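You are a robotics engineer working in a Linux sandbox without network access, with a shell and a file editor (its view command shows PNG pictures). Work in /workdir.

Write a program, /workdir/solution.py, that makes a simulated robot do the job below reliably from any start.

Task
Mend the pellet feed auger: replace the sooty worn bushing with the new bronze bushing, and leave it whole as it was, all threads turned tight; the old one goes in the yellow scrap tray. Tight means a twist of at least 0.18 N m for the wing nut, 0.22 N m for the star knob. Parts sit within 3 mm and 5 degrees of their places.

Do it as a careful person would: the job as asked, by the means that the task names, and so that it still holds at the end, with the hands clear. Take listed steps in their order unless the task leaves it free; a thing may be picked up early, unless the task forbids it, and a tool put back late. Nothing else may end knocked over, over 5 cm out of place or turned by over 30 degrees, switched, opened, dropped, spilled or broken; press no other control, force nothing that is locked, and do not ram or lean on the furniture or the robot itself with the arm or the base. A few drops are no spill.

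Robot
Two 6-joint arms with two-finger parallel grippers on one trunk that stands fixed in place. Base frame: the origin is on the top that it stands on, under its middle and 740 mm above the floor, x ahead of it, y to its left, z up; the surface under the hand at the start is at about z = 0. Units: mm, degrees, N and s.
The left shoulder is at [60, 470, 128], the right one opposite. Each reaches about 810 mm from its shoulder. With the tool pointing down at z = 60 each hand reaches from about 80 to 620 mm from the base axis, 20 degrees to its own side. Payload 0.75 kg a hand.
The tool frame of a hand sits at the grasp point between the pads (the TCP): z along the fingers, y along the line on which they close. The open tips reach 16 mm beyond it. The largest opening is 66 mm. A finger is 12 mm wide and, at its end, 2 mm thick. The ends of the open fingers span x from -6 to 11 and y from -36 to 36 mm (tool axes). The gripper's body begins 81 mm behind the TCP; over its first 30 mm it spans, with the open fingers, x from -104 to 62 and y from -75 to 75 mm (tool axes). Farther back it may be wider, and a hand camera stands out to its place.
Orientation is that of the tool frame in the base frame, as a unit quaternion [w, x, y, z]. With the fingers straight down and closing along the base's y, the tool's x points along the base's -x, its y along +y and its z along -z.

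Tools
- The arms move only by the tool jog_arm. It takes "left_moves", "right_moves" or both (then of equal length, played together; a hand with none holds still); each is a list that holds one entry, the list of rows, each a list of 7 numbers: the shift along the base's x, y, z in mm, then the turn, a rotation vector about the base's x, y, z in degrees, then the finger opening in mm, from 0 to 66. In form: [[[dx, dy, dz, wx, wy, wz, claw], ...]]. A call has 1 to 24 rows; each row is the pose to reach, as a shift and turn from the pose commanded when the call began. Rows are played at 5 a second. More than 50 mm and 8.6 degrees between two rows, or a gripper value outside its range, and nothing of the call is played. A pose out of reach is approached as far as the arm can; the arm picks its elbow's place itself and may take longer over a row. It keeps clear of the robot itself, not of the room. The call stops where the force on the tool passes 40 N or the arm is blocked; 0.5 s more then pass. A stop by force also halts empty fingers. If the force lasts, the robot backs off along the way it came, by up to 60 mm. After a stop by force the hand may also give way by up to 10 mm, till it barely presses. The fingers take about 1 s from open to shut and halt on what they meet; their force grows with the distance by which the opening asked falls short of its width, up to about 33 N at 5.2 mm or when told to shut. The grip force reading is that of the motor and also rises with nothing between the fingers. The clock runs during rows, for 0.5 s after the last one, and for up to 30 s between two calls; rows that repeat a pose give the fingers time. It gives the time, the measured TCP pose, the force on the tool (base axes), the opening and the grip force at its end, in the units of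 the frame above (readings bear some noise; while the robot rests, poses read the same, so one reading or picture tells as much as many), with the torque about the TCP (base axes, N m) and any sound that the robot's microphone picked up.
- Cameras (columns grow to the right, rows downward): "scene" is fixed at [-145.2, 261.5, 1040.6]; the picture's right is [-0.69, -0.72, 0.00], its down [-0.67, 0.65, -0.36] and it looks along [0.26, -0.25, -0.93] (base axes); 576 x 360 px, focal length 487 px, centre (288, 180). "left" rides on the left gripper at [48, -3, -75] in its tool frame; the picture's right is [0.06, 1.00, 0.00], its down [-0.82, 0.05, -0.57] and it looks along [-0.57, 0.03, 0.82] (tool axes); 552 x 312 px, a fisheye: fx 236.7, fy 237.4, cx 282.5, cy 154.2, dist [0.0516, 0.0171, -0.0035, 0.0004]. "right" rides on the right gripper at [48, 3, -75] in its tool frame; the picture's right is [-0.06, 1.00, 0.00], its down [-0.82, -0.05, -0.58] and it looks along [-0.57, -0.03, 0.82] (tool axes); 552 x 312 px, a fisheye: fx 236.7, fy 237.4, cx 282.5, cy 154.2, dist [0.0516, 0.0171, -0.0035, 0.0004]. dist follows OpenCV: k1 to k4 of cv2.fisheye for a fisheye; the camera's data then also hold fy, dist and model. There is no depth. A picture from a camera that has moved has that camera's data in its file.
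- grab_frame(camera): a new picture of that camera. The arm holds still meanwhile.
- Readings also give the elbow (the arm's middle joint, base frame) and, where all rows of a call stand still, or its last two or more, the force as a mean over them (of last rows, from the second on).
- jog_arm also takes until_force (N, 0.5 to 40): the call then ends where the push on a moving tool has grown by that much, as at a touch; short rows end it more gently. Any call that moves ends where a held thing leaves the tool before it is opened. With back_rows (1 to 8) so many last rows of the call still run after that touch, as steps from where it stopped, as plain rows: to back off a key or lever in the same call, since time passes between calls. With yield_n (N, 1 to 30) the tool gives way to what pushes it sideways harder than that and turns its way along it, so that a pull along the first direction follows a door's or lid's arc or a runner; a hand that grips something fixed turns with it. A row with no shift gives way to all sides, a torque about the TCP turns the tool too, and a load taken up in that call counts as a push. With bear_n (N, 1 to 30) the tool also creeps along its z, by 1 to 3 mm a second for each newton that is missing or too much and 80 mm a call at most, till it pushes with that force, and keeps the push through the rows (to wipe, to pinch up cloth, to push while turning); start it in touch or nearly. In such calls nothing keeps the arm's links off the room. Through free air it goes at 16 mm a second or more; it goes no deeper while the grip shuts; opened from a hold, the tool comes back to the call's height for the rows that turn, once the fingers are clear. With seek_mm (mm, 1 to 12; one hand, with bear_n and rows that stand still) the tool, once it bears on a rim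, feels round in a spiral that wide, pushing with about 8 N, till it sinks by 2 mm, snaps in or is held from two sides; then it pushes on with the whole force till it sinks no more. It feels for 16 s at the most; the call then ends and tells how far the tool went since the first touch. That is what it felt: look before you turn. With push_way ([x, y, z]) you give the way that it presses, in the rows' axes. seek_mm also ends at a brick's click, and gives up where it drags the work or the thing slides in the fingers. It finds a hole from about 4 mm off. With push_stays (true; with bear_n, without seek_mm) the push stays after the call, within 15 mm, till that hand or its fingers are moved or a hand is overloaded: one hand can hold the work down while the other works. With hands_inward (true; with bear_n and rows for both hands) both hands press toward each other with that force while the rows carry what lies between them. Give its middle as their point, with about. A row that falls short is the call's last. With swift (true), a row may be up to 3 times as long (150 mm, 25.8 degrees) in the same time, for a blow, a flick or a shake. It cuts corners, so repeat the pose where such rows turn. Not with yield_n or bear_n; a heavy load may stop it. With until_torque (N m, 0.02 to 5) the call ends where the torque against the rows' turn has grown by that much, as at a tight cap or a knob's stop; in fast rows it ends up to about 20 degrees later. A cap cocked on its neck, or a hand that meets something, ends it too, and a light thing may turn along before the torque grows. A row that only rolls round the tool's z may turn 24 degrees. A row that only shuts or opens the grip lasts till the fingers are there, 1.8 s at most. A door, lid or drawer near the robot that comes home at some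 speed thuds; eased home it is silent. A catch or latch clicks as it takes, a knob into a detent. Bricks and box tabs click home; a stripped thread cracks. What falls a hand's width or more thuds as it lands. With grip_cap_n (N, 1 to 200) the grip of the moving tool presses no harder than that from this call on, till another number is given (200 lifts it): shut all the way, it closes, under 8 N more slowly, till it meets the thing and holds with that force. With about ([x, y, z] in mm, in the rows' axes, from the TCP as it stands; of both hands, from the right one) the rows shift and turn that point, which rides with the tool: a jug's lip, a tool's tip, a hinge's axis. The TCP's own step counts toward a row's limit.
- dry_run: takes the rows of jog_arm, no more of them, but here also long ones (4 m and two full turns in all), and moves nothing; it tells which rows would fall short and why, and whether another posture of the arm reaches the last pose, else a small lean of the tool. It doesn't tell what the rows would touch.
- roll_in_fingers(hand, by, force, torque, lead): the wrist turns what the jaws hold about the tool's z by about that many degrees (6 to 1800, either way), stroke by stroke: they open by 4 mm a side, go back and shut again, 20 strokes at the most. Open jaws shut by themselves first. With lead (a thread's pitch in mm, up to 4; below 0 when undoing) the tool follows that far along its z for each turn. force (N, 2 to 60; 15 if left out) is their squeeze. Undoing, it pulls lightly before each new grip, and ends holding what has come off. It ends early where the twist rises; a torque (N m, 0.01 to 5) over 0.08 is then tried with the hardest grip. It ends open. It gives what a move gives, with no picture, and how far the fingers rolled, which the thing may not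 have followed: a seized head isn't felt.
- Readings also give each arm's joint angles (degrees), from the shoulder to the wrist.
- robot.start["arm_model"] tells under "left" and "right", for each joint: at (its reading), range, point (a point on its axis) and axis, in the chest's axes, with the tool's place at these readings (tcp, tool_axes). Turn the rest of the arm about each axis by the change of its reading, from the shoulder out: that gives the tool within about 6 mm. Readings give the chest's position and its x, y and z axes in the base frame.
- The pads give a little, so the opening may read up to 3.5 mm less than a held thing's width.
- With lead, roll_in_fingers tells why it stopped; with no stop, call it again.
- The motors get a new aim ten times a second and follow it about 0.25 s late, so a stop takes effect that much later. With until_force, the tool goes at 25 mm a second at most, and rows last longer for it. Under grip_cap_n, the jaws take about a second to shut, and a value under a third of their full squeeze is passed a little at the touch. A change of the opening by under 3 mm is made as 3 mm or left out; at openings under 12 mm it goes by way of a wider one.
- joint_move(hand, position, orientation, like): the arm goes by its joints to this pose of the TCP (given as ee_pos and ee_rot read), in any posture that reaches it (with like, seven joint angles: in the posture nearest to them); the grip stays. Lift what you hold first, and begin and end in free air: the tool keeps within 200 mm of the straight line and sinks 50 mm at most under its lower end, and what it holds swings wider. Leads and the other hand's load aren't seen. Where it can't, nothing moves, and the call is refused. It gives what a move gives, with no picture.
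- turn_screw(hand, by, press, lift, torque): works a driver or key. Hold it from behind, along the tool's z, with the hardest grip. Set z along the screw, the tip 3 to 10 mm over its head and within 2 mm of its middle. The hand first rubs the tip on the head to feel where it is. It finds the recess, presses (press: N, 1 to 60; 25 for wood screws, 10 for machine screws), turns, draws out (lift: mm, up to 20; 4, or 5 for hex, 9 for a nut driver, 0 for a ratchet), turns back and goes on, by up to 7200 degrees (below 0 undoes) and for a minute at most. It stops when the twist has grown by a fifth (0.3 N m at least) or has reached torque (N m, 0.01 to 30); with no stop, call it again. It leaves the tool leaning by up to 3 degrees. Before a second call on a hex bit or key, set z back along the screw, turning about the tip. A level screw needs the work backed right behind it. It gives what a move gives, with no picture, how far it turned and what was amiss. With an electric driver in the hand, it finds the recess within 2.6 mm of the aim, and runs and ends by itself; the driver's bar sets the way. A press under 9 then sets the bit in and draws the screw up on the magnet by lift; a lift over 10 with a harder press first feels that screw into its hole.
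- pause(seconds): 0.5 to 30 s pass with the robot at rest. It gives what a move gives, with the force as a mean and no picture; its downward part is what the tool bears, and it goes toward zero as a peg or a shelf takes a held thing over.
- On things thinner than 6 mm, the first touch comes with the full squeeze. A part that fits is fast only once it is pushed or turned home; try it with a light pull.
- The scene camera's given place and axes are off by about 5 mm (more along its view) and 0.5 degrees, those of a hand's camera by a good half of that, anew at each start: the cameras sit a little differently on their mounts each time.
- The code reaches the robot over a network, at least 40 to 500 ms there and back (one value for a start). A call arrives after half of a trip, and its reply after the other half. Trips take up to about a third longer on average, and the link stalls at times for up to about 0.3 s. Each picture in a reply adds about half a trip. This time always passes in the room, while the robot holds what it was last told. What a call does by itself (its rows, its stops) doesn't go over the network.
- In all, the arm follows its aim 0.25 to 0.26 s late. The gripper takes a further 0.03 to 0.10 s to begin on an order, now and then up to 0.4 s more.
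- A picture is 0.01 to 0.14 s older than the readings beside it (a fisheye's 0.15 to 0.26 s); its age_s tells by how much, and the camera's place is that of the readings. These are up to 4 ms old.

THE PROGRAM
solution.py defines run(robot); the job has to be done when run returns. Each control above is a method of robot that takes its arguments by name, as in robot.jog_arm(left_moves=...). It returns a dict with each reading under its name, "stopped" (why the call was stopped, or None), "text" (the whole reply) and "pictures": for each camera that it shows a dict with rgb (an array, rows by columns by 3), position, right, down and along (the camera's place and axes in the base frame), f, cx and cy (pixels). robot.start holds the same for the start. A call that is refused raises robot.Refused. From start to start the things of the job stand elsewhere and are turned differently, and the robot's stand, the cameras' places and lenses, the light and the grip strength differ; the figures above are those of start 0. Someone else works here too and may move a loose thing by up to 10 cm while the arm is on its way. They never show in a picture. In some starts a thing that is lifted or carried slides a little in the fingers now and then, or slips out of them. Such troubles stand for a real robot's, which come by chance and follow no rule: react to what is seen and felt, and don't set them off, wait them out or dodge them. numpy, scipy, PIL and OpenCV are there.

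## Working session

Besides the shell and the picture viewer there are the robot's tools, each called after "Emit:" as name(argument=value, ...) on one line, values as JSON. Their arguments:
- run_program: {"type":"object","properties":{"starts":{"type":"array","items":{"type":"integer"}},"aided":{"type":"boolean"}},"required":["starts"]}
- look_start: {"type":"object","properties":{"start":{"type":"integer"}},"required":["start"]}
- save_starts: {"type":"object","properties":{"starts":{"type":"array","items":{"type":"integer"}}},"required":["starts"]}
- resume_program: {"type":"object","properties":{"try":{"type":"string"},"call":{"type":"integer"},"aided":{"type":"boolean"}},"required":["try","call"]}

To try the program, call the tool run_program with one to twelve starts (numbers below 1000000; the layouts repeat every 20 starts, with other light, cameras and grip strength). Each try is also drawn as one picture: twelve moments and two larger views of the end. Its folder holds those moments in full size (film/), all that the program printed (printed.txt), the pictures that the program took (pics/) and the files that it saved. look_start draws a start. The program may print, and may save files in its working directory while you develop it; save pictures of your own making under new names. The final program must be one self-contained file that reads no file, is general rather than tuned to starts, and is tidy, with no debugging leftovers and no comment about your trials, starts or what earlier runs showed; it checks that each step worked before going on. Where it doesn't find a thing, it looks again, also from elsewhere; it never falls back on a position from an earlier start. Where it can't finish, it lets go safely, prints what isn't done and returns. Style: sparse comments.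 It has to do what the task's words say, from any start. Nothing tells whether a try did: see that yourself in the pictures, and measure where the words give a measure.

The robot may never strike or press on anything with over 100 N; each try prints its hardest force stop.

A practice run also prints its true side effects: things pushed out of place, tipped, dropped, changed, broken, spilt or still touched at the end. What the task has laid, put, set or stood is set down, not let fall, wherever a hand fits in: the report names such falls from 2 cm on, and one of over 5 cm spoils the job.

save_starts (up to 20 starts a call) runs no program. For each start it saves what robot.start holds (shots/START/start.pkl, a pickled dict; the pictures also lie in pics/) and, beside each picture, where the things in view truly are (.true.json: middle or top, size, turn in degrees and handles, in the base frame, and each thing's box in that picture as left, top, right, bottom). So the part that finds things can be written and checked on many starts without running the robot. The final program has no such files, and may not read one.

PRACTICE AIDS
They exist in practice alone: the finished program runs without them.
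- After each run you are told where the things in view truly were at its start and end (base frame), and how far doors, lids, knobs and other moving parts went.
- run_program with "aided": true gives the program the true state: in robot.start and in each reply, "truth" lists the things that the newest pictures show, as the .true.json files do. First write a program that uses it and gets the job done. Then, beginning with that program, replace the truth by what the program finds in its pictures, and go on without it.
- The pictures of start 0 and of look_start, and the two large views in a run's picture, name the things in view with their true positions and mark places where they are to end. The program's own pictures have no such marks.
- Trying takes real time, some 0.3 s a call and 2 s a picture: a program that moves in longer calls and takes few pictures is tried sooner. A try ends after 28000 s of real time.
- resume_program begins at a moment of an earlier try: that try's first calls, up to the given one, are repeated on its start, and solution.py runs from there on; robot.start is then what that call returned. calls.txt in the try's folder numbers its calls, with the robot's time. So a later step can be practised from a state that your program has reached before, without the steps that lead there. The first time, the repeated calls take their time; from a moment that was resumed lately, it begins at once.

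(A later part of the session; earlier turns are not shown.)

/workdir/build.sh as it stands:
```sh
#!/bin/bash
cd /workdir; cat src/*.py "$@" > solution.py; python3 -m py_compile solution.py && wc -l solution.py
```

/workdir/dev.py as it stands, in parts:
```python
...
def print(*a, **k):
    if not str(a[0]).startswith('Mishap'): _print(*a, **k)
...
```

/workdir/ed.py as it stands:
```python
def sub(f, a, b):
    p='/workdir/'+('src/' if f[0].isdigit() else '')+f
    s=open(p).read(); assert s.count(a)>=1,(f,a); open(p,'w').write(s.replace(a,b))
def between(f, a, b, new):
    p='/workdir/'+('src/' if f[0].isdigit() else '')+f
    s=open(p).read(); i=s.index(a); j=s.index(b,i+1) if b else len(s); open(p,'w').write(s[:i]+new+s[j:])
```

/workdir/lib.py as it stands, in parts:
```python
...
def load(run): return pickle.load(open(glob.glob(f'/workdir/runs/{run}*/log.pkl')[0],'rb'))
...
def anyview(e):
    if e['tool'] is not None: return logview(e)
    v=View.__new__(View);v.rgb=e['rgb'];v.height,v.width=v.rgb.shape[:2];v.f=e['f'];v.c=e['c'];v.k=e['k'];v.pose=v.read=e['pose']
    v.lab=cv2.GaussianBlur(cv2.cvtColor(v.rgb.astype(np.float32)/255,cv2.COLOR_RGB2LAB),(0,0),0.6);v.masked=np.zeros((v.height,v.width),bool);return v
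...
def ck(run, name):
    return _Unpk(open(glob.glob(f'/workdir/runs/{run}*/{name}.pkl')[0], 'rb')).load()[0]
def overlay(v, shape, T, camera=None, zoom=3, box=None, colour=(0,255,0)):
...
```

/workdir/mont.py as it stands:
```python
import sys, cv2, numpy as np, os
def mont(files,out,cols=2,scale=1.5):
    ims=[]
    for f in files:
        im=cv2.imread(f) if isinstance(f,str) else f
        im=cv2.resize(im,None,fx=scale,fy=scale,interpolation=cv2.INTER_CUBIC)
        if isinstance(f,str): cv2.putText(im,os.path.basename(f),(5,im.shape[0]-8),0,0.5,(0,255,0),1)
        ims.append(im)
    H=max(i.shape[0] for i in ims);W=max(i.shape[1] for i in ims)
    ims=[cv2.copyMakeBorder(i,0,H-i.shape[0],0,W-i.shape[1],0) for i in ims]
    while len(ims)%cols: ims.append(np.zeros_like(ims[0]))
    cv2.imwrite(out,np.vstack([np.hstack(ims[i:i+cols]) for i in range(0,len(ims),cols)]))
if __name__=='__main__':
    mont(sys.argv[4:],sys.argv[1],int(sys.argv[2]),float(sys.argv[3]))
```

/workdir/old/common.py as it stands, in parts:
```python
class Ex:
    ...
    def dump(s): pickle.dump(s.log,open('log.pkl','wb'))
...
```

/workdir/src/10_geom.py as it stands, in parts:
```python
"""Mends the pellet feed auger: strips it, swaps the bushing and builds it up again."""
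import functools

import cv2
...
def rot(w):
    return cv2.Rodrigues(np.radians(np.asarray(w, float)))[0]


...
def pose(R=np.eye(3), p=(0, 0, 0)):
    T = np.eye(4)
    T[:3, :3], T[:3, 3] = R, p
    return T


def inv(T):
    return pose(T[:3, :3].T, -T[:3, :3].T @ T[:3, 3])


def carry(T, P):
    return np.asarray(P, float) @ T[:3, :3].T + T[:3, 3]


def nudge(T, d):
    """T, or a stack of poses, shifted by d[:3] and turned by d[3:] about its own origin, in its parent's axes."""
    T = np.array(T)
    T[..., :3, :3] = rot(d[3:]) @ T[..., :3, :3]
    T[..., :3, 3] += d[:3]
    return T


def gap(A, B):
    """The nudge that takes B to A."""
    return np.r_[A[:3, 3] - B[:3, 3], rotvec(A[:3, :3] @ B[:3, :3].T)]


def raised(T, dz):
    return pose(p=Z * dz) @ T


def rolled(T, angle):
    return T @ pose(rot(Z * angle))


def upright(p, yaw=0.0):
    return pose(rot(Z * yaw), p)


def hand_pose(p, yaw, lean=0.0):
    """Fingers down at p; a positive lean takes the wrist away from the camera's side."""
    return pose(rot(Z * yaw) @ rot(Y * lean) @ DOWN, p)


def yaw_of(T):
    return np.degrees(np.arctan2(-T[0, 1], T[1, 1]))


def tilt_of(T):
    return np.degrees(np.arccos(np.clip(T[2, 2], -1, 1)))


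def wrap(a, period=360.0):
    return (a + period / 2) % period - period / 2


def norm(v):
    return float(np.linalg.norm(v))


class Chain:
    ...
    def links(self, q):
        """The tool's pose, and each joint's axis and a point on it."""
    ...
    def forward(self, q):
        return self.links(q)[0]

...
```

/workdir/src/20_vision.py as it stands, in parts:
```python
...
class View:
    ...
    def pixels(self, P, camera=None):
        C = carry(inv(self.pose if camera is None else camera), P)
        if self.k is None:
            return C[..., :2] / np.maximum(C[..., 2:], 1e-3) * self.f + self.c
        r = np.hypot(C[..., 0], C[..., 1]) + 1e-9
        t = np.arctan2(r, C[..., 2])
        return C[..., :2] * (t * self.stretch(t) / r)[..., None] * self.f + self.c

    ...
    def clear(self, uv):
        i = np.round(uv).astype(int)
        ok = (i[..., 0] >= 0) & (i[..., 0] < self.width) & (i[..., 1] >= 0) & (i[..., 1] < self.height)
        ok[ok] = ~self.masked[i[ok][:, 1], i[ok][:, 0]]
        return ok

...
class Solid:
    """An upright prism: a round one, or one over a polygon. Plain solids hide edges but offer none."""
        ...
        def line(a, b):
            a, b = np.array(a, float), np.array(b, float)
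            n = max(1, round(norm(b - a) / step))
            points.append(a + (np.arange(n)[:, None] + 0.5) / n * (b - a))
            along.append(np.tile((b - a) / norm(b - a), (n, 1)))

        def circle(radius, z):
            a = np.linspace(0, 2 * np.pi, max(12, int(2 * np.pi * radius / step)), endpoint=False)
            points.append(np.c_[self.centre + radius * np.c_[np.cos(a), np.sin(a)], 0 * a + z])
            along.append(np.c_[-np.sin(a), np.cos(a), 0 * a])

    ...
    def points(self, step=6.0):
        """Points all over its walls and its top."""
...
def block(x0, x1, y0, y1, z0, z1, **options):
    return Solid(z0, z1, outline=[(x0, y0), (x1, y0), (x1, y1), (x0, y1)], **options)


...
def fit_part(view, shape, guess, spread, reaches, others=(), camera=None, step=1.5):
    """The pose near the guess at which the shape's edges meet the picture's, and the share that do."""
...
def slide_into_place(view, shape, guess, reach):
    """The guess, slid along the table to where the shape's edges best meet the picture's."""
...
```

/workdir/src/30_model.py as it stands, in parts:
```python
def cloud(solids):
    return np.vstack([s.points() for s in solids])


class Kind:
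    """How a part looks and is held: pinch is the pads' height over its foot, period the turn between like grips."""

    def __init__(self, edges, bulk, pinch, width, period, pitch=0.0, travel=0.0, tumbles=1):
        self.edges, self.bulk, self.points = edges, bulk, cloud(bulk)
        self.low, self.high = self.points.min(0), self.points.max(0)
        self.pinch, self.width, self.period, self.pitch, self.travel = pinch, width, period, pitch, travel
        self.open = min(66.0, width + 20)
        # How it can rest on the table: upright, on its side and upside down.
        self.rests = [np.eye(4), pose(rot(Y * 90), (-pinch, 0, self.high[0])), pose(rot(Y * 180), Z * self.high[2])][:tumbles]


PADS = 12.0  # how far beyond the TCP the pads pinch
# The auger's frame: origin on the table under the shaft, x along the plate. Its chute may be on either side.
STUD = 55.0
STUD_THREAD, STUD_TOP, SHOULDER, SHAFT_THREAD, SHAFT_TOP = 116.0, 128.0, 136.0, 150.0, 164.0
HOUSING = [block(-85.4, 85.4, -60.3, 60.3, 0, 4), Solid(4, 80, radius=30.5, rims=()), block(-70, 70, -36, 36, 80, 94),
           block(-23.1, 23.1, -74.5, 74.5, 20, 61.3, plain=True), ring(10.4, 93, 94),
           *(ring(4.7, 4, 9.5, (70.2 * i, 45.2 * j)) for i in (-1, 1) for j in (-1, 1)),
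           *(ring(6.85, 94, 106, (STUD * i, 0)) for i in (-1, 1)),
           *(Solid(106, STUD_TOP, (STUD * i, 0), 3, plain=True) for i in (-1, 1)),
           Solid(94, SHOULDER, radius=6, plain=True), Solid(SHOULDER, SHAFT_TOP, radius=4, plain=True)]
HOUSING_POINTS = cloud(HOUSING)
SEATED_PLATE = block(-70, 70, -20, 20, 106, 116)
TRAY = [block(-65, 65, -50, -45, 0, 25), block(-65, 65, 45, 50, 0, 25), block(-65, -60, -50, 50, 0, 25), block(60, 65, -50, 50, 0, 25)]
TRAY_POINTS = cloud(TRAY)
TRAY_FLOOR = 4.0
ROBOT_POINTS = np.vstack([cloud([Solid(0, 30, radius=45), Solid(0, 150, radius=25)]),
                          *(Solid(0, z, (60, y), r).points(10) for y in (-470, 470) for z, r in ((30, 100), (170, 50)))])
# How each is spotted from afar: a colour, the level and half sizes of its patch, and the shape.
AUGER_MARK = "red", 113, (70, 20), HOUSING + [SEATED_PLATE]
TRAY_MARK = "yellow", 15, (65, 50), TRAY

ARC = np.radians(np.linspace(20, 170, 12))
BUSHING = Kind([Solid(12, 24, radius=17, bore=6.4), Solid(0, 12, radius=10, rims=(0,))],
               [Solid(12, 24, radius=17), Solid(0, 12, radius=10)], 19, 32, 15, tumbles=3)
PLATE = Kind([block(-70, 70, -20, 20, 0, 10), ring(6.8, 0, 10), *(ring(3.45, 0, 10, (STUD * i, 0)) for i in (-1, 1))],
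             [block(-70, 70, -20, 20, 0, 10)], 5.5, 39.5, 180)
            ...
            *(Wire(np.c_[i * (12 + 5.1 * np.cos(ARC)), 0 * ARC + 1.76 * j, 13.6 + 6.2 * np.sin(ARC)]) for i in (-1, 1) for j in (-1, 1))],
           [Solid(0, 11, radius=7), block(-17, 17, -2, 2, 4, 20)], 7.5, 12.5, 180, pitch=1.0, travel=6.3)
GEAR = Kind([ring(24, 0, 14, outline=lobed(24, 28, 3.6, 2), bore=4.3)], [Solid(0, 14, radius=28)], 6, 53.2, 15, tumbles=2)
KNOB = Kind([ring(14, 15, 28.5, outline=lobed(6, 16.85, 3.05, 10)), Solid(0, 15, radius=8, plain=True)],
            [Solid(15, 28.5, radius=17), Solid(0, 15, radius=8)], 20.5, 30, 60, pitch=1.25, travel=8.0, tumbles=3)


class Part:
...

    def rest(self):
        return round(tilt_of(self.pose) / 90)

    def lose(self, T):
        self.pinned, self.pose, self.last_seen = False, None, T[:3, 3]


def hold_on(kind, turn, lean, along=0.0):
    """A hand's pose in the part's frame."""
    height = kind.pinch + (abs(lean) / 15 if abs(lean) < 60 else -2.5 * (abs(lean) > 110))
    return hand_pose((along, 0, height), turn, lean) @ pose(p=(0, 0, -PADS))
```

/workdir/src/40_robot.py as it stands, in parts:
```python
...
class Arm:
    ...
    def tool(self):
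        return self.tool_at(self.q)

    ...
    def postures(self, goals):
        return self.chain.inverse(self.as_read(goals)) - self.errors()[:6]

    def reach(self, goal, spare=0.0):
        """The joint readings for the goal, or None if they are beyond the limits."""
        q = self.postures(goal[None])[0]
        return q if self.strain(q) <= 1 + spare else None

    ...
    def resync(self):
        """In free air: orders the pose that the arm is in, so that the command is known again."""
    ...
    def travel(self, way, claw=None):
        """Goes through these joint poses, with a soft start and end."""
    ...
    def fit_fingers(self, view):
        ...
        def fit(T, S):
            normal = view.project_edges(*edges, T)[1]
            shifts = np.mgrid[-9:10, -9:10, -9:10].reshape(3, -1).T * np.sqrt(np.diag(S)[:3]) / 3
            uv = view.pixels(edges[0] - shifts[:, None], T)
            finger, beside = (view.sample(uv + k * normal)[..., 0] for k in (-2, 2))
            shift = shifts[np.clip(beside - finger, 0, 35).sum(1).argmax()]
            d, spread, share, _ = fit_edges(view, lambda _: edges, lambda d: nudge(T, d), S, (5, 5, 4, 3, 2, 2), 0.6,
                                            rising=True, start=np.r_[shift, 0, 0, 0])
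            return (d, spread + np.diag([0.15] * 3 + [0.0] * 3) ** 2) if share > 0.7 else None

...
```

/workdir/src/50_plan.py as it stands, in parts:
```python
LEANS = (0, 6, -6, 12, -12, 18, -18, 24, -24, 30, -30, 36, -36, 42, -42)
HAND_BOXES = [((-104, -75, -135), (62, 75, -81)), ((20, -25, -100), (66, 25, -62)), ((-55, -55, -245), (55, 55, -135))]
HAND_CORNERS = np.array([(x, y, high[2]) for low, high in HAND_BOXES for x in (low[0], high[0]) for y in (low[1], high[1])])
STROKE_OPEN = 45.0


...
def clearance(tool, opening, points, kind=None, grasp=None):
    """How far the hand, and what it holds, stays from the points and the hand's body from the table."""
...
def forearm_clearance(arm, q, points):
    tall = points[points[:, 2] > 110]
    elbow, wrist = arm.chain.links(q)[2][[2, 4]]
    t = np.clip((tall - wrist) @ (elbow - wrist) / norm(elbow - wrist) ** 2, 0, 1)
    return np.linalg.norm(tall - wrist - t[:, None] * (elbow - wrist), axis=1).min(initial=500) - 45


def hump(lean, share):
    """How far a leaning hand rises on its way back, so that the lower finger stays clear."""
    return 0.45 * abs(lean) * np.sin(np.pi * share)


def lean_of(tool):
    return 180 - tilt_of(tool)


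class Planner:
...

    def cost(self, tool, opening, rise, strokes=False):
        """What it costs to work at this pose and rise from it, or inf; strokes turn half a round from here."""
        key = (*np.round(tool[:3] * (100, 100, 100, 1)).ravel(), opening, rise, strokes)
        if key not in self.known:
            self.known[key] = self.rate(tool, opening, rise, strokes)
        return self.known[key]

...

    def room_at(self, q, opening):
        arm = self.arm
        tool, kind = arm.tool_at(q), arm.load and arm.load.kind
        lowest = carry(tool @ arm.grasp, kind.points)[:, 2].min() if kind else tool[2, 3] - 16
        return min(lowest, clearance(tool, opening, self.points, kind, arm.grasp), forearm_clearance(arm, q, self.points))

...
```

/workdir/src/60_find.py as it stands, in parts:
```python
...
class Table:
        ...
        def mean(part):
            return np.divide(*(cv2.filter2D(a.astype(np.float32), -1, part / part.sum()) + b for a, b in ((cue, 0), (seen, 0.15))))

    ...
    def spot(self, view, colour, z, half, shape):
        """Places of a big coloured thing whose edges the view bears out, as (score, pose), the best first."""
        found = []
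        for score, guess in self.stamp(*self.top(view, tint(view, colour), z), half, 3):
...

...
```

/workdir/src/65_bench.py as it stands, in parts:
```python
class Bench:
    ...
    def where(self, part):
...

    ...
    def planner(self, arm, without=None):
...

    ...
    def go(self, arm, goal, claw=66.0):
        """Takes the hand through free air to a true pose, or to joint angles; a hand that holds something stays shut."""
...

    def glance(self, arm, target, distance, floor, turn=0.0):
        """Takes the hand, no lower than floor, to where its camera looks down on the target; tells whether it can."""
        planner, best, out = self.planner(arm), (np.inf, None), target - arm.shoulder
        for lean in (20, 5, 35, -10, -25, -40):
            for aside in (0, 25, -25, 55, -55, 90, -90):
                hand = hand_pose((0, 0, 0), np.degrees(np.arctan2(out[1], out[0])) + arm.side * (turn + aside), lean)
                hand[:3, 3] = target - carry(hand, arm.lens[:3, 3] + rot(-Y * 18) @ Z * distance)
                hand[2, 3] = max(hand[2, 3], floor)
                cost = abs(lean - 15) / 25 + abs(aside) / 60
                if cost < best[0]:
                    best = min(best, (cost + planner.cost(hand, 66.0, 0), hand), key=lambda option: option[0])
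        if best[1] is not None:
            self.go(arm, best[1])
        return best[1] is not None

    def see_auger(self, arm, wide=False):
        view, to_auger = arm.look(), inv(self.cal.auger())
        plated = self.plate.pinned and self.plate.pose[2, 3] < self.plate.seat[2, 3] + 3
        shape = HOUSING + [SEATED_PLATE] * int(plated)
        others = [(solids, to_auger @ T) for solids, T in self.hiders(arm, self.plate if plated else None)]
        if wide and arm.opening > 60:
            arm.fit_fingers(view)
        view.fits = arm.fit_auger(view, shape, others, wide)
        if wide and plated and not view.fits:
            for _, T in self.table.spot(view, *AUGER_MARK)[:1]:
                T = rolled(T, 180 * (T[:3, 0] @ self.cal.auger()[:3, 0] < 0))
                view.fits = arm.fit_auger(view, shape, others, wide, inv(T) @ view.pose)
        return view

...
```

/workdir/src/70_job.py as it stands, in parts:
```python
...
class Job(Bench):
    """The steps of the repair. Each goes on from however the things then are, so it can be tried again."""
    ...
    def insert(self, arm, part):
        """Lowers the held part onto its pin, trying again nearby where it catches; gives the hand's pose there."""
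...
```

```bash
cd /workdir && python3 - <<'E'
from ed import *
sub('40_robot.py','np.mgrid[-9:10, -9:10, -9:10]','np.mgrid[-11:12, -11:12, -11:12]')
sub('lib.py',"'rb')).load()[0]","'rb')).load()[0].up()\ndef up(job):\n    for a in job.arms:\n        c=a.chain;tool,axes,points=c.links(np.zeros(6));c.sense=np.sign(axes[0,2]);c.bones=points[2]-points[1],norm(points[4]-points[2]),norm(tool[:3,3]-points[4])\n    return job\nJob.up=up")
E
python3 /tmp/b.py 026_start61 4 2>&1 | tail -3
cat > exp_body.py <<'E'
import pickle
def run(robot):
    J=Job(robot);a=J.arms[0];a.calibrated=True
    a.travel([np.array([30.,-5,110,0,90,0])]);a.resync()
    rng=np.random.default_rng(1);out=[];here=a.chain.forward(a.q+a.lag)
    while len(out)<500:
        r,ang,z=rng.uniform(105,200),np.radians(rng.uniform(-110,20)),rng.choice([19,19,40,80,130,190])
        G=hand_pose((60+r*np.cos(ang),470+r*np.sin(ang),z),rng.uniform(-180,180),rng.uniform(-45,45))
        if len(out)>350:
            r,ang=rng.uniform(40,160),np.radians(rng.uniform(-60,110))
            G=hand_pose((r*np.cos(ang),r*np.sin(ang),z),rng.uniform(-180,180),rng.uniform(-45,45))
        q=a.reach(G)
        if q is None or abs(q[5])>120: continue
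        pre=nudge(G,np.r_[60*np.cos(ang),60*np.sin(ang),60,0,0,0])
        rows=[[float(v) for v in (*gap(T,here),52)] for T in (pre,G)]
        try: t=robot.dry_run(left_moves=[rows])['text']
        except robot.Refused as e: t='REF '+str(e)
        out.append((G,q,t))
    pickle.dump(out,open('body.pkl','wb'));print(out[0][2][:500])
E
./build.sh exp_body.py
```

```text
   auger 1 0.94 [ 107.58 -106.9    90.2 ] q [-0.02 -0.33  0.06  2.67  0.37  1.44] m [ 4.4  -1.71 -4.85  0.09 -0.08  0.23] b [ 0.   -0.01  0.26]
   fingers 1 [ 107.57 -106.99   90.25] q [-0.02 -0.34  0.07  2.67  0.37  1.37] m [ 4.37 -1.67 -4.84  0.11 -0.07  0.24] b [ 0.   -0.01  0.31]
   auger 1 0.98 [ 107.81 -107.33   90.49] q [-0.03 -0.34  0.03  2.62  0.45  1.12] m [ 4.39 -1.69 -4.83  0.11 -0.08  0.24] b [ 0.   -0.01  0.11]
1745 solution.py
```

Emit:
run_program(starts=[0])

```text
start 0: the program ran to its end; ended at 72 s after 502 calls; force stops 0; side effects: none; picture: runs/027_start0/film.png
truly, at the start (base frame, mm): new bronze bushing middle [176.0, 203.0, 12.0], turned 128.0 degrees; retainer plate middle [135.0, 60.0, 111.0], turned -90.0 degrees; drive gear middle [135.0, 60.0, 143.0], turned -90.0 degrees; wing nut middle [135.0, 115.0, 126.0], turned -90.0 degrees; wing nut middle [135.0, 5.0, 126.0], turned -90.0 degrees; star knob middle [135.0, 60.0, 164.0], turned -90.0 degrees; yellow scrap tray inside top [130.0, -230.0, 4.0], turned -90.0 degrees; leaflet middle [380.0, 165.0, 133.0], turned -102.0 degrees; yellow scrap tray middle [130.0, -230.0, 13.0], turned -90.0 degrees
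truly, at the end (base frame, mm): new bronze bushing middle [176.0, 203.0, 12.0], turned 128.0 degrees; retainer plate middle [135.0, 60.0, 111.0], turned -90.0 degrees; drive gear middle [135.0, 60.0, 143.0], turned -90.0 degrees; wing nut middle [135.0, 115.0, 126.0], turned -90.0 degrees; wing nut middle [135.0, 5.0, 126.0], turned -90.0 degrees; star knob middle [135.0, 60.0, 164.0], turned -90.0 degrees; yellow scrap tray inside top [130.0, -230.0, 4.0], turned -90.0 degrees; leaflet middle [380.0, 165.0, 133.0], turned -102.0 degrees; enamel mug middle [500.0, 640.0, 40.0], turned 50.0 degrees; yellow scrap tray middle [130.0, -230.0, 13.0], turned -90.0 degrees
every row is in reach
```

```bash
cd /workdir && cat > /tmp/a.py <<'E'
exec(open('/workdir/lib.py').read())
import re,collections
O=pickle.load(open('runs/027_start0/body.pkl','rb'))
print(collections.Counter(re.sub(r'[\d.]+','#',t)[:110] for _,_,t in O).most_common(6))
for name,c,S in (('base',(60,470),O[:351]),('trunk',(0,0),O[351:])):
  for z in (19,40,80,130,190):
    rows=sorted((np.hypot(*(G[:2,3]-c)),'body' in t,G,q) for G,q,t in S if G[2,3]==z and ('body' in t or 'every' in t))
    print(name,z,' '.join('%d%s'%(r,'X' if b else '') for r,b,_,_ in rows))
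E
python3 /tmp/a.py
```

```text
[('every row is in reach', 347), ("left hand would fall short: row # (row #: the arm would meet the robot's body; short by # mm and # degrees; no", 127), ('left hand would fall short: row #, # (row #: the arm would meet the other arm; short by # mm and # degrees; an', 8), ('left hand would fall short: row # (row #: joint # at its end (# is at the shoulder); short by # mm and # degre', 7), ("left hand would fall short: row # (row #: the arm would meet the robot's body; short by # mm and # degrees; an", 3), ("left hand would fall short: row #, # (row #: the arm would meet the robot's body; short by # mm and # degrees;", 3)]
base 19 105X 106X 106X 107X 108X 109X 109X 110X 110X 111X 112X 113X 113X 113X 114X 115X 116X 116X 117X 117X 117X 118X 118X 119X 119X 120X 120X 120 120X 121X 123X 123X 123X 123X 126X 127 128X 128 128X 129X 130X 130 131X 132X 132X 132X 133X 134X 135 135X 135X 135 135 136X 136X 136 137X 138 139X 141 141X 141 142X 143X 144X 144X 145X 146 146X 147X 148X 148X 149X 149 150X 150X 151X 152X 153X 153 155 156 156 156 156 156X 156 156 156X 157 158 159X 159X 161 162X 162 162 162 164 165 165X 165X 165X 166X 167X 168 170 171 171 171 171 172X 173 173X 174 175X 175 176 176 178 178 178 178 178 178 179 179 179X 179 179 179 181X 181 181 182 182 182 183 183 183 183 184 184 184 184 184 184 185X 185 186 186 186 187 187 188 188 188 188 189X 189 189 190 190X 190 191 191 192 192 193 193X 193 193X 193 193 193 194 194 194 194 195 195X 195 195 195 195 196 196 197 197 197X 197 198 198 199 199 199
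base 40 105X 105X 105X 108X 108X 109X 114X 114X 121X 122X 125X 128X 129 129X 131X 134X 134 135X 136X 137X 139X 142X 144X 146 148 150X 151X 154X 154X 156 158 158 159X 160X 163 165 166 167 169X 170 174X 175 175 177 179 180 182 183 184 186 186 187 187 188 190 190 190 191 192 193X 194 195 196 196 197 198 198 198 199 199
base 80 105X 109X 109X 110X 111X 122X 134X 138 143 143X 144X 148X 148 153 157 157 162 164 164 165 166 166 168 170 171 171 172 173 175 175 179 180 183 184 185 192 192 192 193 194 196 198 199
base 130 112 119 127 147 151 156 162 166 172 173 173 174 174 175 177 177 184 185 190 190 191 193 193X 194 195X 196
base 190 153 157 164 171 174 175 186 187 187 192 193 196 198
trunk 19 72 74 75X 78 81 83 88 92 93 94 96 96 100 101 102 106 112 114 115 115 119 120 120 121 130 132 134 135 136 137 138 139 144 147 148 149 149 149 150 152 153 155 156 157 157 159 159
trunk 40 50X 59 64X 87 100 104 105 108 110 115 123 124 125 126 129 134 135 139 140 144 146 152 155 158 159
trunk 80 74 95 101 113 119 124 131 133 136 136 142 144 145 154 154 155 157 157 159
trunk 130 81 90 98 107 109 111 113 116 126 129 130 132 137 138 138 146 147 148 151 153
trunk 190 92 99 103 106 117 117 118 120 124 128 131 135 135 136 137 149 150 152 157 157 157
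```

```bash
cd /workdir && cat > /tmp/a.py <<'E'
exec(open('/workdir/lib.py').read())
O=pickle.load(open('runs/027_start0/body.pkl','rb'))
S=[(G,'body' in t) for G,q,t in O[:351] if 'body' in t or 'every' in t]
im=np.full((620,1000,3),255,np.uint8)
for G,b in S:
    if G[2,3]>90: continue
    o=0 if G[2,3]<30 else 500
    f=lambda p:(int(o+440-(p[1]-470+200)*1.6),int(420-(p[0]-60)*1.9))
    c=(0,0,255) if b else (0,160,0)
    cv2.line(im,f(carry(G,(0,-26,10))),f(carry(G,(0,26,10))),c,1);cv2.line(im,f(G[:3,3]),f(carry(G,(0,0,-15))),c,2)
    cv2.circle(im,f((60,470)),4,0,-1)
cv2.imwrite('/tmp/m.png',im)
res=[]
for hx in (100,110,120,130):
  for hy in (100,110,120,130):
    for z in (30,50,70,90):
        P=np.vstack([cloud([block(60-hx,60+hx,470-hy,470+hy,0,z)]),Solid(0,170,(60,470),50).points(10)])
        c=np.array([clearance(G,52,P) for G,b in S]);b=np.array([b for G,b in S])
        res.append((((c>.5)&b).sum()*3+((c<=.5)&~b).sum(),((c>.5)&b).sum(),((c<=.5)&~b).sum(),hx,hy,z))
print(sorted(res)[:5])
E
python3 /tmp/a.py | sed 's/np.int64//g'
```

```text
[((75), (6), (57), 120, 100, 70), ((75), (10), (45), 110, 100, 70), ((77), (5), (62), 120, 110, 70), ((80), (4), (68), 120, 120, 70), ((80), (5), (65), 110, 100, 90)]
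```

View /tmp/m.png

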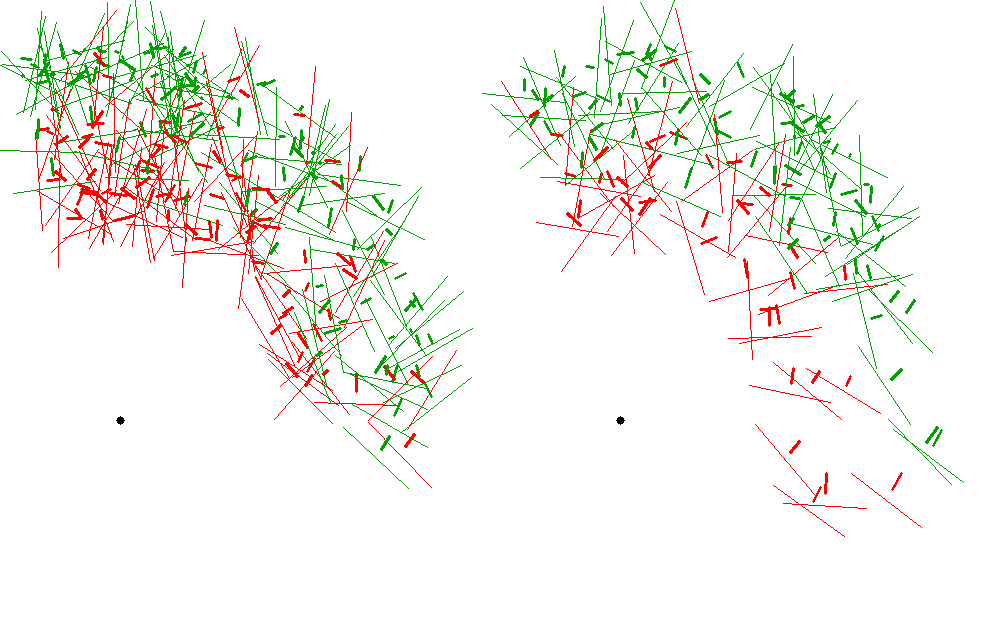

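```bash
cd /workdir && cat > /tmp/a.py <<'E'
exec(open('/workdir/lib.py').read())
import itertools
O=pickle.load(open('runs/027_start0/body.pkl','rb'))
S=[(G,'body' in t) for G,q,t in O[:351] if 'body' in t or 'every' in t]
G=np.array([g for g,b in S]);b=np.array([b for g,b in S])
def best(d):
    o=np.argsort(d);e=np.r_[0,np.cumsum(~b[o])]+b.sum()-np.r_[0,np.cumsum(b[o])];i=e.argmin();return int(e[i]),round(float(d[o][min(i,len(d)-1)]),1)
res=[]
for x,y,z in itertools.product((-40,-20,-10,0,10,20),(0,15,30,45,60),(16,0,-20,-40,-60,-80)):
    P=np.stack([G[:,:3,:3]@(x,s*y,z)+G[:,:3,3]-(60,470,0) for s in (-1,1)])
    for h,zt in itertools.product((0,40,70,100),(0,20,50,80)):
        d=np.linalg.norm(np.maximum(np.abs(P)-(h,h,zt),0),axis=2).min(0);res.append((*best(d),'box',x,y,z,h,zt))
        d=np.hypot(np.maximum(np.hypot(P[...,0],P[...,1])-h,0),np.maximum(P[...,2]-zt,0)).min(0);res.append((*best(d),'cyl',x,y,z,h,zt))
for r in sorted(res)[:8]: print(r)
print(len(b),b.sum())
E
python3 /tmp/a.py
```

```text
(19, 51.0, 'cyl', -10, 30, -40, 100, 80)
(19, 81.0, 'cyl', -10, 30, -40, 70, 80)
(19, 110.8, 'cyl', -10, 30, -40, 40, 80)
(19, 151.0, 'box', -10, 30, -40, 0, 80)
(19, 151.0, 'cyl', -10, 30, -40, 0, 80)
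(20, 81.2, 'cyl', -10, 30, -40, 70, 50)
(20, 110.9, 'cyl', -10, 30, -40, 40, 50)
(21, 76.0, 'cyl', -10, 30, -20, 70, 50)
348 130
```

```bash
cd /workdir && cat > /tmp/e.py <<'E'
from ed import *
sub('10_geom.py','import functools\n','import collections\nimport functools\n')
sub('10_geom.py','''    return np.asarray(P, float) @ T[:3, :3].T + T[:3, 3]
''','''    return np.asarray(P, float) @ T[:3, :3].T + T[:3, 3]


def carry_all(poses, P):
    return np.asarray(P, float) @ poses[:, :3, :3].transpose(0, 2, 1) + poses[:, None, :3, 3]
''')
sub('10_geom.py','''def tilt_of(T):''','''def heading(v):
    return np.degrees(np.arctan2(v[1], v[0]))


def tilt_of(T):''')
between('30_model.py','class Kind:','PADS = 12.0','''class Kind:
    """How a part looks and is held: pinch is the pads' height over its foot, period the turn between like grips.

    Fallen gives the same pinch and width for a part that has tipped over, rests the tilts and spins at which it can lie."""

    def __init__(self, edges, bulk, pinch, width, period, pitch=0.0, travel=0.0, fallen=None, rests=()):
        self.edges, self.bulk, self.points = edges, bulk, cloud(bulk)
        self.low, self.high = self.points.min(0), self.points.max(0)
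        self.pinch, self.width, self.period, self.pitch, self.travel = pinch, width, period, pitch, travel
        self.fallen, self.rests = fallen, [(0, 0), *rests]

    def grip(self, T):
        """The pinch, the width and the opening to come with, for the part at T."""
        pinch, width = self.fallen if tilt_of(T) > 30 else (self.pinch, self.width)
        return pinch, width, min(66.0, width + 20)

    def laid(self, tilt, spin=0.0):
        """Its pose on the table when tilted so far, with its pinch over the origin."""
        T = pose(rot(Y * tilt) @ rot(Z * spin))
        body = cloud([s for s in self.bulk if s.radius] or self.bulk)
        return nudge(T, np.r_[-self.grip(T)[0] * T[0, 2], 0, -carry(T, body)[:, 2].min(), 0, 0, 0])

    def holds(self, T, lean, along, step):
        """Poses of a hand that leans so far, in the frame of the part at T."""
        pinch, tilt, turns = self.grip(T)[0], tilt_of(T), np.arange(0, 360, step)
        if tilt < 30:
            hands = [T @ hand_pose((along, 0, pinch + abs(lean) / 15), turn, lean) for turn in turns]
        else:
            point = np.maximum(carry(T, Z * pinch), (-np.inf, -np.inf, 5 + abs(lean) / 12))
            yaws = yaw_of(T) + turns if tilt > 150 else heading(T[:3, 2]) + np.array([0, 180])
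            hands = [hand_pose(point, yaw, lean) for yaw in yaws]
        return inv(T) @ np.array(hands) @ pose(p=-Z * PADS)


''')
sub('30_model.py','19, 32, 15, tumbles=3)','19, 32, 15,\n               fallen=(18, 32), rests=((60, 0), (90, 0), (180, 0)))')
sub('30_model.py','pitch=1.0, travel=6.3)','pitch=1.0, travel=6.3,\n           fallen=(13.6, 32), rests=((90, 72), (90, 108)))')
sub('30_model.py','6, 53.2, 15, tumbles=2)','6, 53.2, 15,\n            fallen=(7, 53.2), rests=((90, 0),))')
sub('30_model.py','pitch=1.25, travel=8.0, tumbles=3)','pitch=1.25, travel=8.0,\n            fallen=(21.7, 31), rests=((64, 30), (90, 30), (180, 0)))')
between('30_model.py','    def rest(self):','    def lose(','')
between('30_model.py','\n\ndef hold_on(',None,'\n\n')
between('50_plan.py','LEANS =','HAND_BOXES','''Places = collections.namedtuple("Places", "costs poses rise")
''')
sub('50_plan.py','STROKE_OPEN = 45.0\n','''KNUCKLES = [(-10, -30, -40), (-10, 30, -40)]
STROKE_OPEN = 45.0
''')
between('50_plan.py','    def cost(self, tool','    def room_at(','''    def strains(self, tools, opening, rise, strokes):
        """What it costs the arm to work at each of these poses and rise from it, or inf; strokes turn half a round from there."""
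        arm = self.arm
        # A hold that is already taken gets some leeway.
        spare, dip = (0.3, 5) if arm.load else (0.0, 1)
        q = arm.postures(tools)
        strain = np.maximum(arm.strain(q), arm.strain(arm.postures(raised(tools, rise))))
        from_base = np.maximum(np.abs(carry_all(tools, KNUCKLES) - arm.shoulder * (1, 1, 0)) - Z * 80, 0)
        strain = np.maximum(strain, (185 - np.linalg.norm(from_base, axis=2).min(1)) / 32)
        tips = carry_all(tools, [(x, y * opening / 2, 16) for x in (-2, 7.7) for y in (-1, 1)])
        fine = (strain <= 1 + spare) & (tips[..., 2].min(1) > -dip) & (carry_all(tools, HAND_CORNERS)[..., 2].min(1) > 8.5)
        if strokes:
            fine &= np.abs(q[:, 5] + 180 * arm.chain.sense) < arm.LIMITS[5, 1]
        return np.where(fine, strain + np.abs(q[:, 5]) / 600, np.inf)

    def crowding(self, tool, opening, rise, strokes):
        """What the things around such a pose add to its cost."""
        if any(norm(d[:3]) < 45 and norm(d[3:]) < 25 for d in (gap(raised(tool, rise), T) for T in self.arm.shunned)):
            return np.inf
        poses = [(raised(tool, dz), opening) for dz in np.linspace(0, rise, 4)]
        if strokes:
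            poses += [(raised(rolled(tool, 180 * t), hump(lean_of(tool), t)), STROKE_OPEN) for t in np.linspace(0, 1, 13)]
        room = min(12, forearm_clearance(self.arm, self.arm.postures(tool[None])[0], self.points))
        for T, gape in poses:
            room = min(room, clearance(T, gape, self.points))
            if room < 0.5:
                return np.inf
        return 1.5 * (1 - room / 12)

    def cheapest(self, tools, extras, work, bound=np.inf, count=1):
        """So many of the poses, as (cost, index), that cost least and less than bound; work is (opening, rise, strokes)."""
        least, found = extras + self.strains(tools, *work), []
        for i in np.argsort(least)[:150]:
            if least[i] >= bound:
                break
            key = (np.round(tools[i, :3] * (100, 100, 100, 1)).astype(int).tobytes(), work)
            if key not in self.known:
                self.known[key] = self.crowding(tools[i], *work)
            if least[i] + self.known[key] < bound:
                found = sorted([*found, (least[i] + self.known[key], i)])[:count]
                bound = found[-1][0] if len(found) == count else bound
        return found

    def placing(self, kind, grasp, opening, places, bound=np.inf):
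        """The cheapest of the places for a part held so, as (cost, pose); the pose is None if there is none."""
        costs, poses, rise = places
        if len(poses) and tilt_of(poses[0]) % 179 > 1:
            # A tilted part is spun about its axis till the fingers close level.
            poses = np.vstack([rolled(poses, yaw_of(inv(grasp)) + turn) for turn in (0, 180)])
            costs = np.tile(costs, 2)
        strokes = kind.pitch > 0 and bool((poses[:, 2, 3] > 100).any())
        for cost, i in self.cheapest(poses @ inv(grasp), costs, (opening, rise, strokes), bound) if len(poses) else ():
            return cost, poses[i]
        return np.inf, None

    def hold(self, kind, source, rise, places, strokes=False, step=15):
        """The cheapest hold on a part at source with which it also gets to one of the places, or None."""
        if not len(places.poses):
            return None
        best, opening = (np.inf, None), kind.grip(source)[2]
        slant = abs(tilt_of(source) - tilt_of(places.poses[0])) / 2
        ways = [(abs(abs(lean) - slant) / 9 + 0.4 * (lean < 0) + abs(along) / 15, lean, along)
                for lean in (range(-52, 53, 4) if slant > 10 else range(-42, 43, 6)) for along in ((0, 20, -20, 35, -35) if kind is PLATE else (0,))]
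        for base, lean, along in sorted(ways):
            if base >= best[0]:
                break
            holds = kind.holds(source, lean, along, step if strokes or kind.period == 15 else kind.period)
            for first, i in self.cheapest(source @ holds, base, (opening, rise, strokes), best[0], 4):
                second, _ = self.placing(kind, inv(holds[i]), opening, places, best[0] - first)
                best = min(best, (first + second, holds[i]), key=lambda option: option[0])
        if best[1] is None and step > 5 and (strokes or kind is BUSHING):
            return self.hold(kind, source, rise, places, strokes, 5)
        return best[1]

    def place_for_load(self, places):
        arm = self.arm
        return self.placing(arm.load.kind, arm.grasp, min(66.0, round(arm.opening) + 20), places)[1]

''')
between('65_bench.py','    def glance(','    def see_auger(','''    def glance(self, arm, target, distance, floor, turn=0.0):
        """Takes the hand, no lower than floor, to where its camera looks down on the target; tells whether it can."""
        hands, costs = [], []
        for lean in (20, 5, 35, -10, -25, -40):
            for aside in (0, 25, -25, 55, -55, 90, -90):
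                hand = hand_pose((0, 0, 0), heading(target - arm.shoulder) + arm.side * (turn + aside), lean)
                hand[:3, 3] = target - carry(hand, arm.lens[:3, 3] + rot(-Y * 18) @ Z * distance)
                hands.append(raised(hand, max(0, floor - hand[2, 3])))
                costs.append(abs(lean - 15) / 25 + abs(aside) / 60)
        found = self.planner(arm).cheapest(np.array(hands), costs, (66.0, 0, False))
        if found:
            self.go(arm, hands[found[0][1]])
        return bool(found)

''')
E
python3 - <<'E'
import sys;sys.path.insert(0,'/workdir');exec(open('/tmp/e.py').read())
E
cat stub.py
```

```text
def set_truth(J,th):
    t=th['retainer plate'];J.cal.x[:3]=*t['centre'][:2],t['yaw']
    J.arm=J.arms[int(t['centre'][1]<-20)]
    if 'new bronze bushing' in th: J.new.pose=upright((*th['new bronze bushing']['centre'][:2],0))
    if 'yellow scrap tray' in th: t=th['yellow scrap tray'];J.tray=upright((*t['centre'][:2],0),t['yaw'])
    g=J.table.grid;b=(np.abs(g[...,1])<540)&(g[...,0]<500)&(np.linalg.norm(g,axis=2)>50)
    pts=[Solid(0,150,radius=25).points(),Solid(0,30,radius=45).points()]
    for s in (1,-1): b&=np.linalg.norm(g-(60,470*s,0),axis=2)>105;pts+=[Solid(0,30,(60,470*s),100).points(10),Solid(0,170,(60,470*s),50).points(10)]
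    if 'leaflet' in th:
        t=th['leaflet'];T=upright((*t['centre'][:2],0),t['yaw']);L=carry(inv(T),g);b&=~((np.abs(L[...,0])<215)&(np.abs(L[...,1])<100))
        P=carry(T,block(-210,210,-96,96,0,265).points(10));d=np.linalg.norm(P[:,:2]-J.cal.x[:2],axis=1);P[:,2]*=np.clip(1.5*(d-d.min())+20,0,270)/265;pts.append(P)
    J.table.bare=b;J.table.obstacles=np.vstack(pts)
```

```bash
cd /workdir && cat > /tmp/a.py <<'E'
exec(open('/workdir/lib.py').read())
np.set_printoptions(precision=1)
for run in sorted(glob.glob('runs/02[3-6]*')):
    run=run.split('/')[1]
    try: L=load(run);job=ck(run,'ck_1')
    except Exception: continue
    t=[t for e in L for t in e['truth'] or [] if t['name']=='yellow scrap tray'][0]
    print(run,job.tray[:2,3]-t['centre'][:2],round(wrap(yaw_of(job.tray)-t['yaw'],180)))
    for i,e in enumerate(L):
        if e.get('load')=='worn bushing' and norm(e['tool'][:2,3]-t['centre'][:2])<80:
            v=anyview(e);print('   ',i,[(round(s,2),T[:2,3]-t['centre'][:2]) for s,T in job.table.spot(v,*TRAY_MARK)])
            for d in (0,6,12,25):
              T,s=fit_part(v,TRAY,nudge(job.tray,np.r_[d,d,0,0,0,0]),np.diag(np.square([4,4,1.5,.3,.3,3])),(9,7,5,4,3,2,2),[(BUSHING.bulk,e['tool']@e['grasp'])],step=4);print('      ',d,T[:2,3]-t['centre'][:2],round(s,2))
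E
python3 /tmp/a.py
```

```text
023_start40 [ 7.  -3.1] 3
025_start41 [-4.8  4.5] 1
025_start50 [7.4 0.6] 1
    34 [(np.float32(0.19), array([ 4.6, -4.6])), (np.float32(0.06), array([48.9, 12.2])), (np.float32(0.02), array([-6.9, 44.5]))]
       0 [5.9 1.2] 0.42
       6 [13.4  7.5] 0.32
       12 [18.2 12.3] 0.11
       25 [33.6 26.7] 0.23
026_start54 [-4.7 -6.9] 0
    33 [(np.float32(0.23), array([-5.5,  4.3])), (np.float32(0.15), array([-29.7, -35.3])), (np.float32(0.01), array([-49.1,  17. ]))]
       0 [-4.9 -6.3] 0.33
       6 [ 0.3 -4.5] 0.24
       12 [6.3 4.5] 0.24
       25 [20.2 17.9] 0.14
026_start56 [16.1  3.2] 1
    33 [(np.float32(0.26), array([ 14.7, -32.4])), (np.float32(0.18), array([12.2, 15.7])), (np.float32(0.02), array([-19.9, -58.5]))]
       0 [15.8  5. ] 0.37
       6 [21.4  9.8] 0.32
       12 [27.3 13.7] 0.3
       25 [40.3 27.1] 0.07
026_start61 [-12.8   2.3] 0
```

```bash
cd /workdir && cat > /tmp/a.py <<'E'
exec(open('/workdir/lib.py').read())
ims=[]
for run in ('025_start50','026_start54','026_start56'):
    L=load(run);t=[t for e in L for t in e['truth'] or [] if t['name']=='yellow scrap tray'][0];T=upright((*t['centre'][:2],0),t['yaw'])
    c=[]
    for i,e in enumerate(L):
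        if e['tool'] is None: continue
        v=anyview(e);uv=v.pixels(TRAY_POINTS@T[:3,:3].T+T[:3,3]);c.append((v.clear(uv).mean()*np.ptp(uv,axis=0).max()**.5,i))
    c.sort(reverse=True);print(run,c[:4])
    row=[]
    for _,i in c[:3]:
        im=overlay(anyview(L[i]),TRAY,T);row.append(cv2.resize(im,(400,400)))
    ims.append(np.hstack(row))
cv2.imwrite('/tmp/m.png',np.vstack(ims))
E
python3 /tmp/a.py | sed 's/np.float64//g'
```

```text
025_start50 [((11.586832430755727), 35), ((11.042696065573848), 34), ((10.235574382841923), 12), ((10.123740831610464), 61)]
026_start54 [((10.20575266871917), 5), ((10.196071291939791), 57), ((10.074408724025385), 1), ((9.590351219336219), 37)]
026_start56 [((9.148250737806114), 3), ((8.872730683942518), 1), ((8.8314341778584), 5), ((8.338232458647157), 19)]
```

View /tmp/m.png

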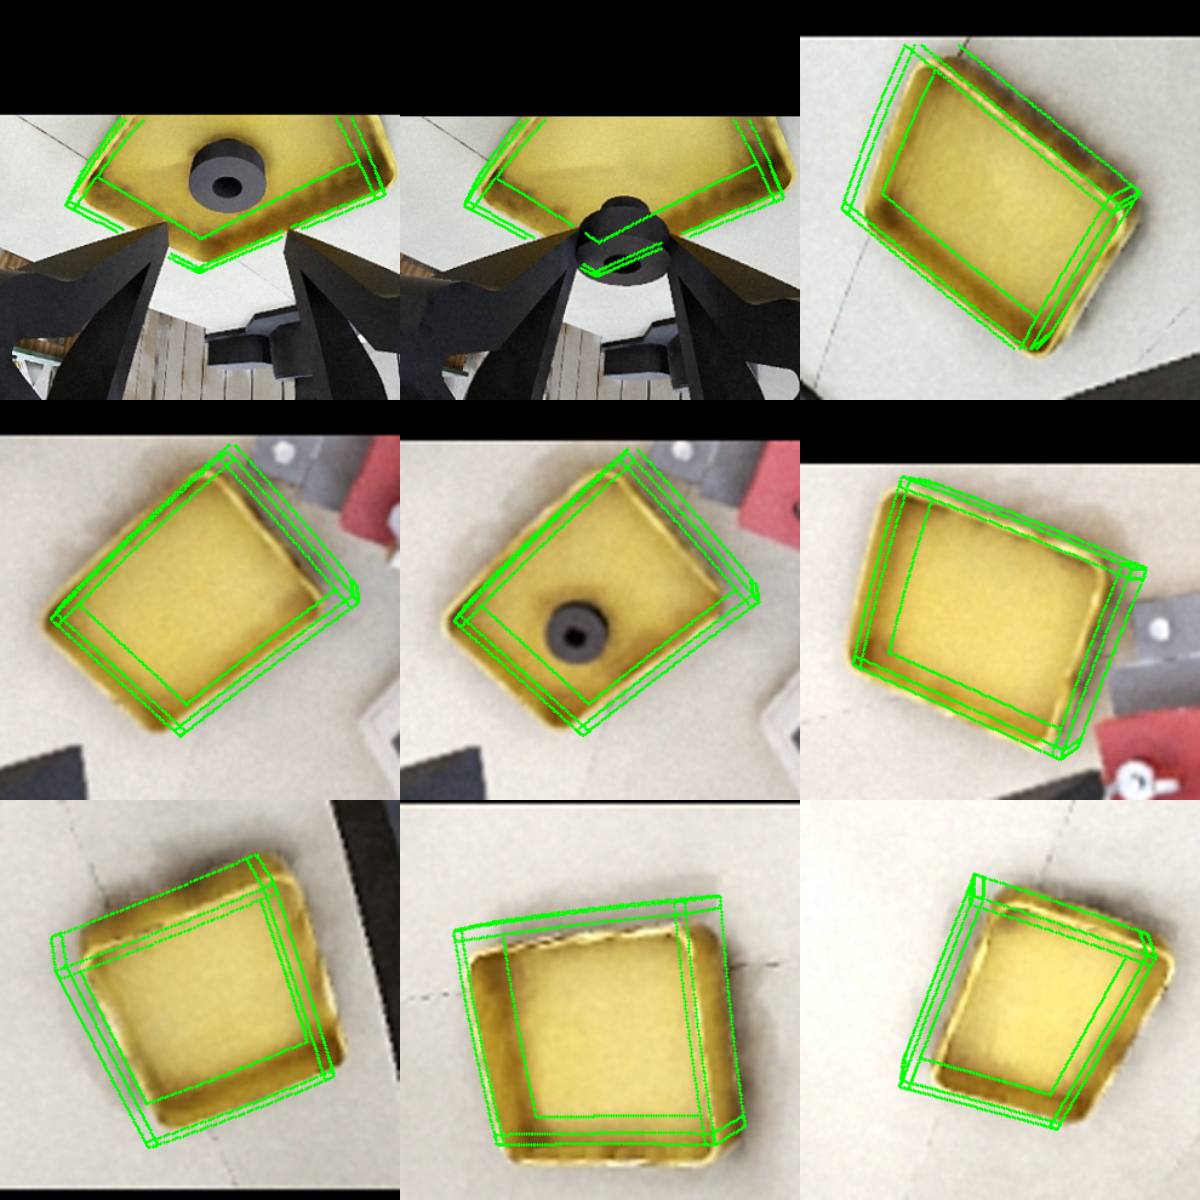

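```bash
cd /workdir && cat > /tmp/a.py <<'E'
exec(open('/workdir/lib.py').read())
import itertools
np.set_printoptions(precision=1)
def rounded(hx,hy,r):
    a=np.radians([0,45,90]);c=np.c_[hx-r+r*np.cos(a),hy-r+r*np.sin(a)]
    return np.vstack([c,c[::-1]*(-1,1),-c,c[::-1]*(1,-1)])
V=[]
for run in ('023_start40','025_start50','026_start54','026_start56','025_start41'):
    L=load(run);job=ck(run,'ck_1');c=[]
    for i,e in enumerate(L):
        if e['tool'] is None or i<5: continue
        v=anyview(e);uv=v.pixels(carry(job.tray,TRAY_POINTS));c.append((v.clear(uv).mean()*np.ptp(uv,axis=0).max()**.5,i))
    V+=[(run,i,anyview(L[i]),job.tray) for s,i in sorted(c,reverse=True)[:3] if s>7]
print(len(V))
S=np.diag(np.square([8,8,3,.7,.7,6]))
def test(shape):
    out=[]
    for run,i,v,T in V:
        T=slide_into_place(v,shape,T,20);out.append(fit_part(v,shape,T,S,(7,5,4,3,3,2,2,2),step=4))
    return out
res=[]
for hx,hy,fl,h in itertools.product((63,65),(48,50),(0,2,4),(25,)):
    shape=[Solid(0,h,outline=rounded(hx,hy,8),rims=(1,),uprights=False,plain=False),Solid(0,h,outline=rounded(hx-fl,hy-fl,8),rims=(0,),uprights=False)]
    shape[0].hides=lambda P,e,s:np.zeros(len(P),bool)
    r=test(shape);res.append((round(np.mean([s for T,s in r]),3),hx,hy,fl,h,round(np.mean([T[2,3] for T,s in r]),1)))
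print(sorted(res)[::-1][:6])
shape=[Solid(0,25,outline=rounded(65,50,8),uprights=False)]
r=test(shape);print([round(s,2) for T,s in r]);print([round(s,2) for T,s in test(TRAY)])
ims=[cv2.resize(overlay(v,shape,T),(300,300)) for (_,_,v,_),(T,s) in zip(V,r)][:12]
cv2.imwrite('/tmp/m.png',np.vstack([np.hstack(ims[i:i+4]) for i in range(0,len(ims)-3,4)]))
E
python3 /tmp/a.py | sed 's/np.float64//g'
```

```text
15
[((0.801), 63, 48, 4, 25, (2.9)), ((0.796), 65, 50, 4, 25, (-1.6)), ((0.785), 63, 50, 2, 25, (-0.9)), ((0.78), 65, 48, 4, 25, (0.8)), ((0.779), 65, 50, 2, 25, (-1.8)), ((0.778), 63, 50, 4, 25, (-0.3))]
[0.87, 0.8, 0.29, 0.79, 0.63, 0.69, 0.8, 0.79, 0.83, 0.67, 0.8, 0.77, 0.89, 0.74, 0.75]
[0.63, 0.54, 0.4, 0.39, 0.38, 0.53, 0.49, 0.53, 0.5, 0.49, 0.46, 0.56, 0.45, 0.38, 0.45]
```

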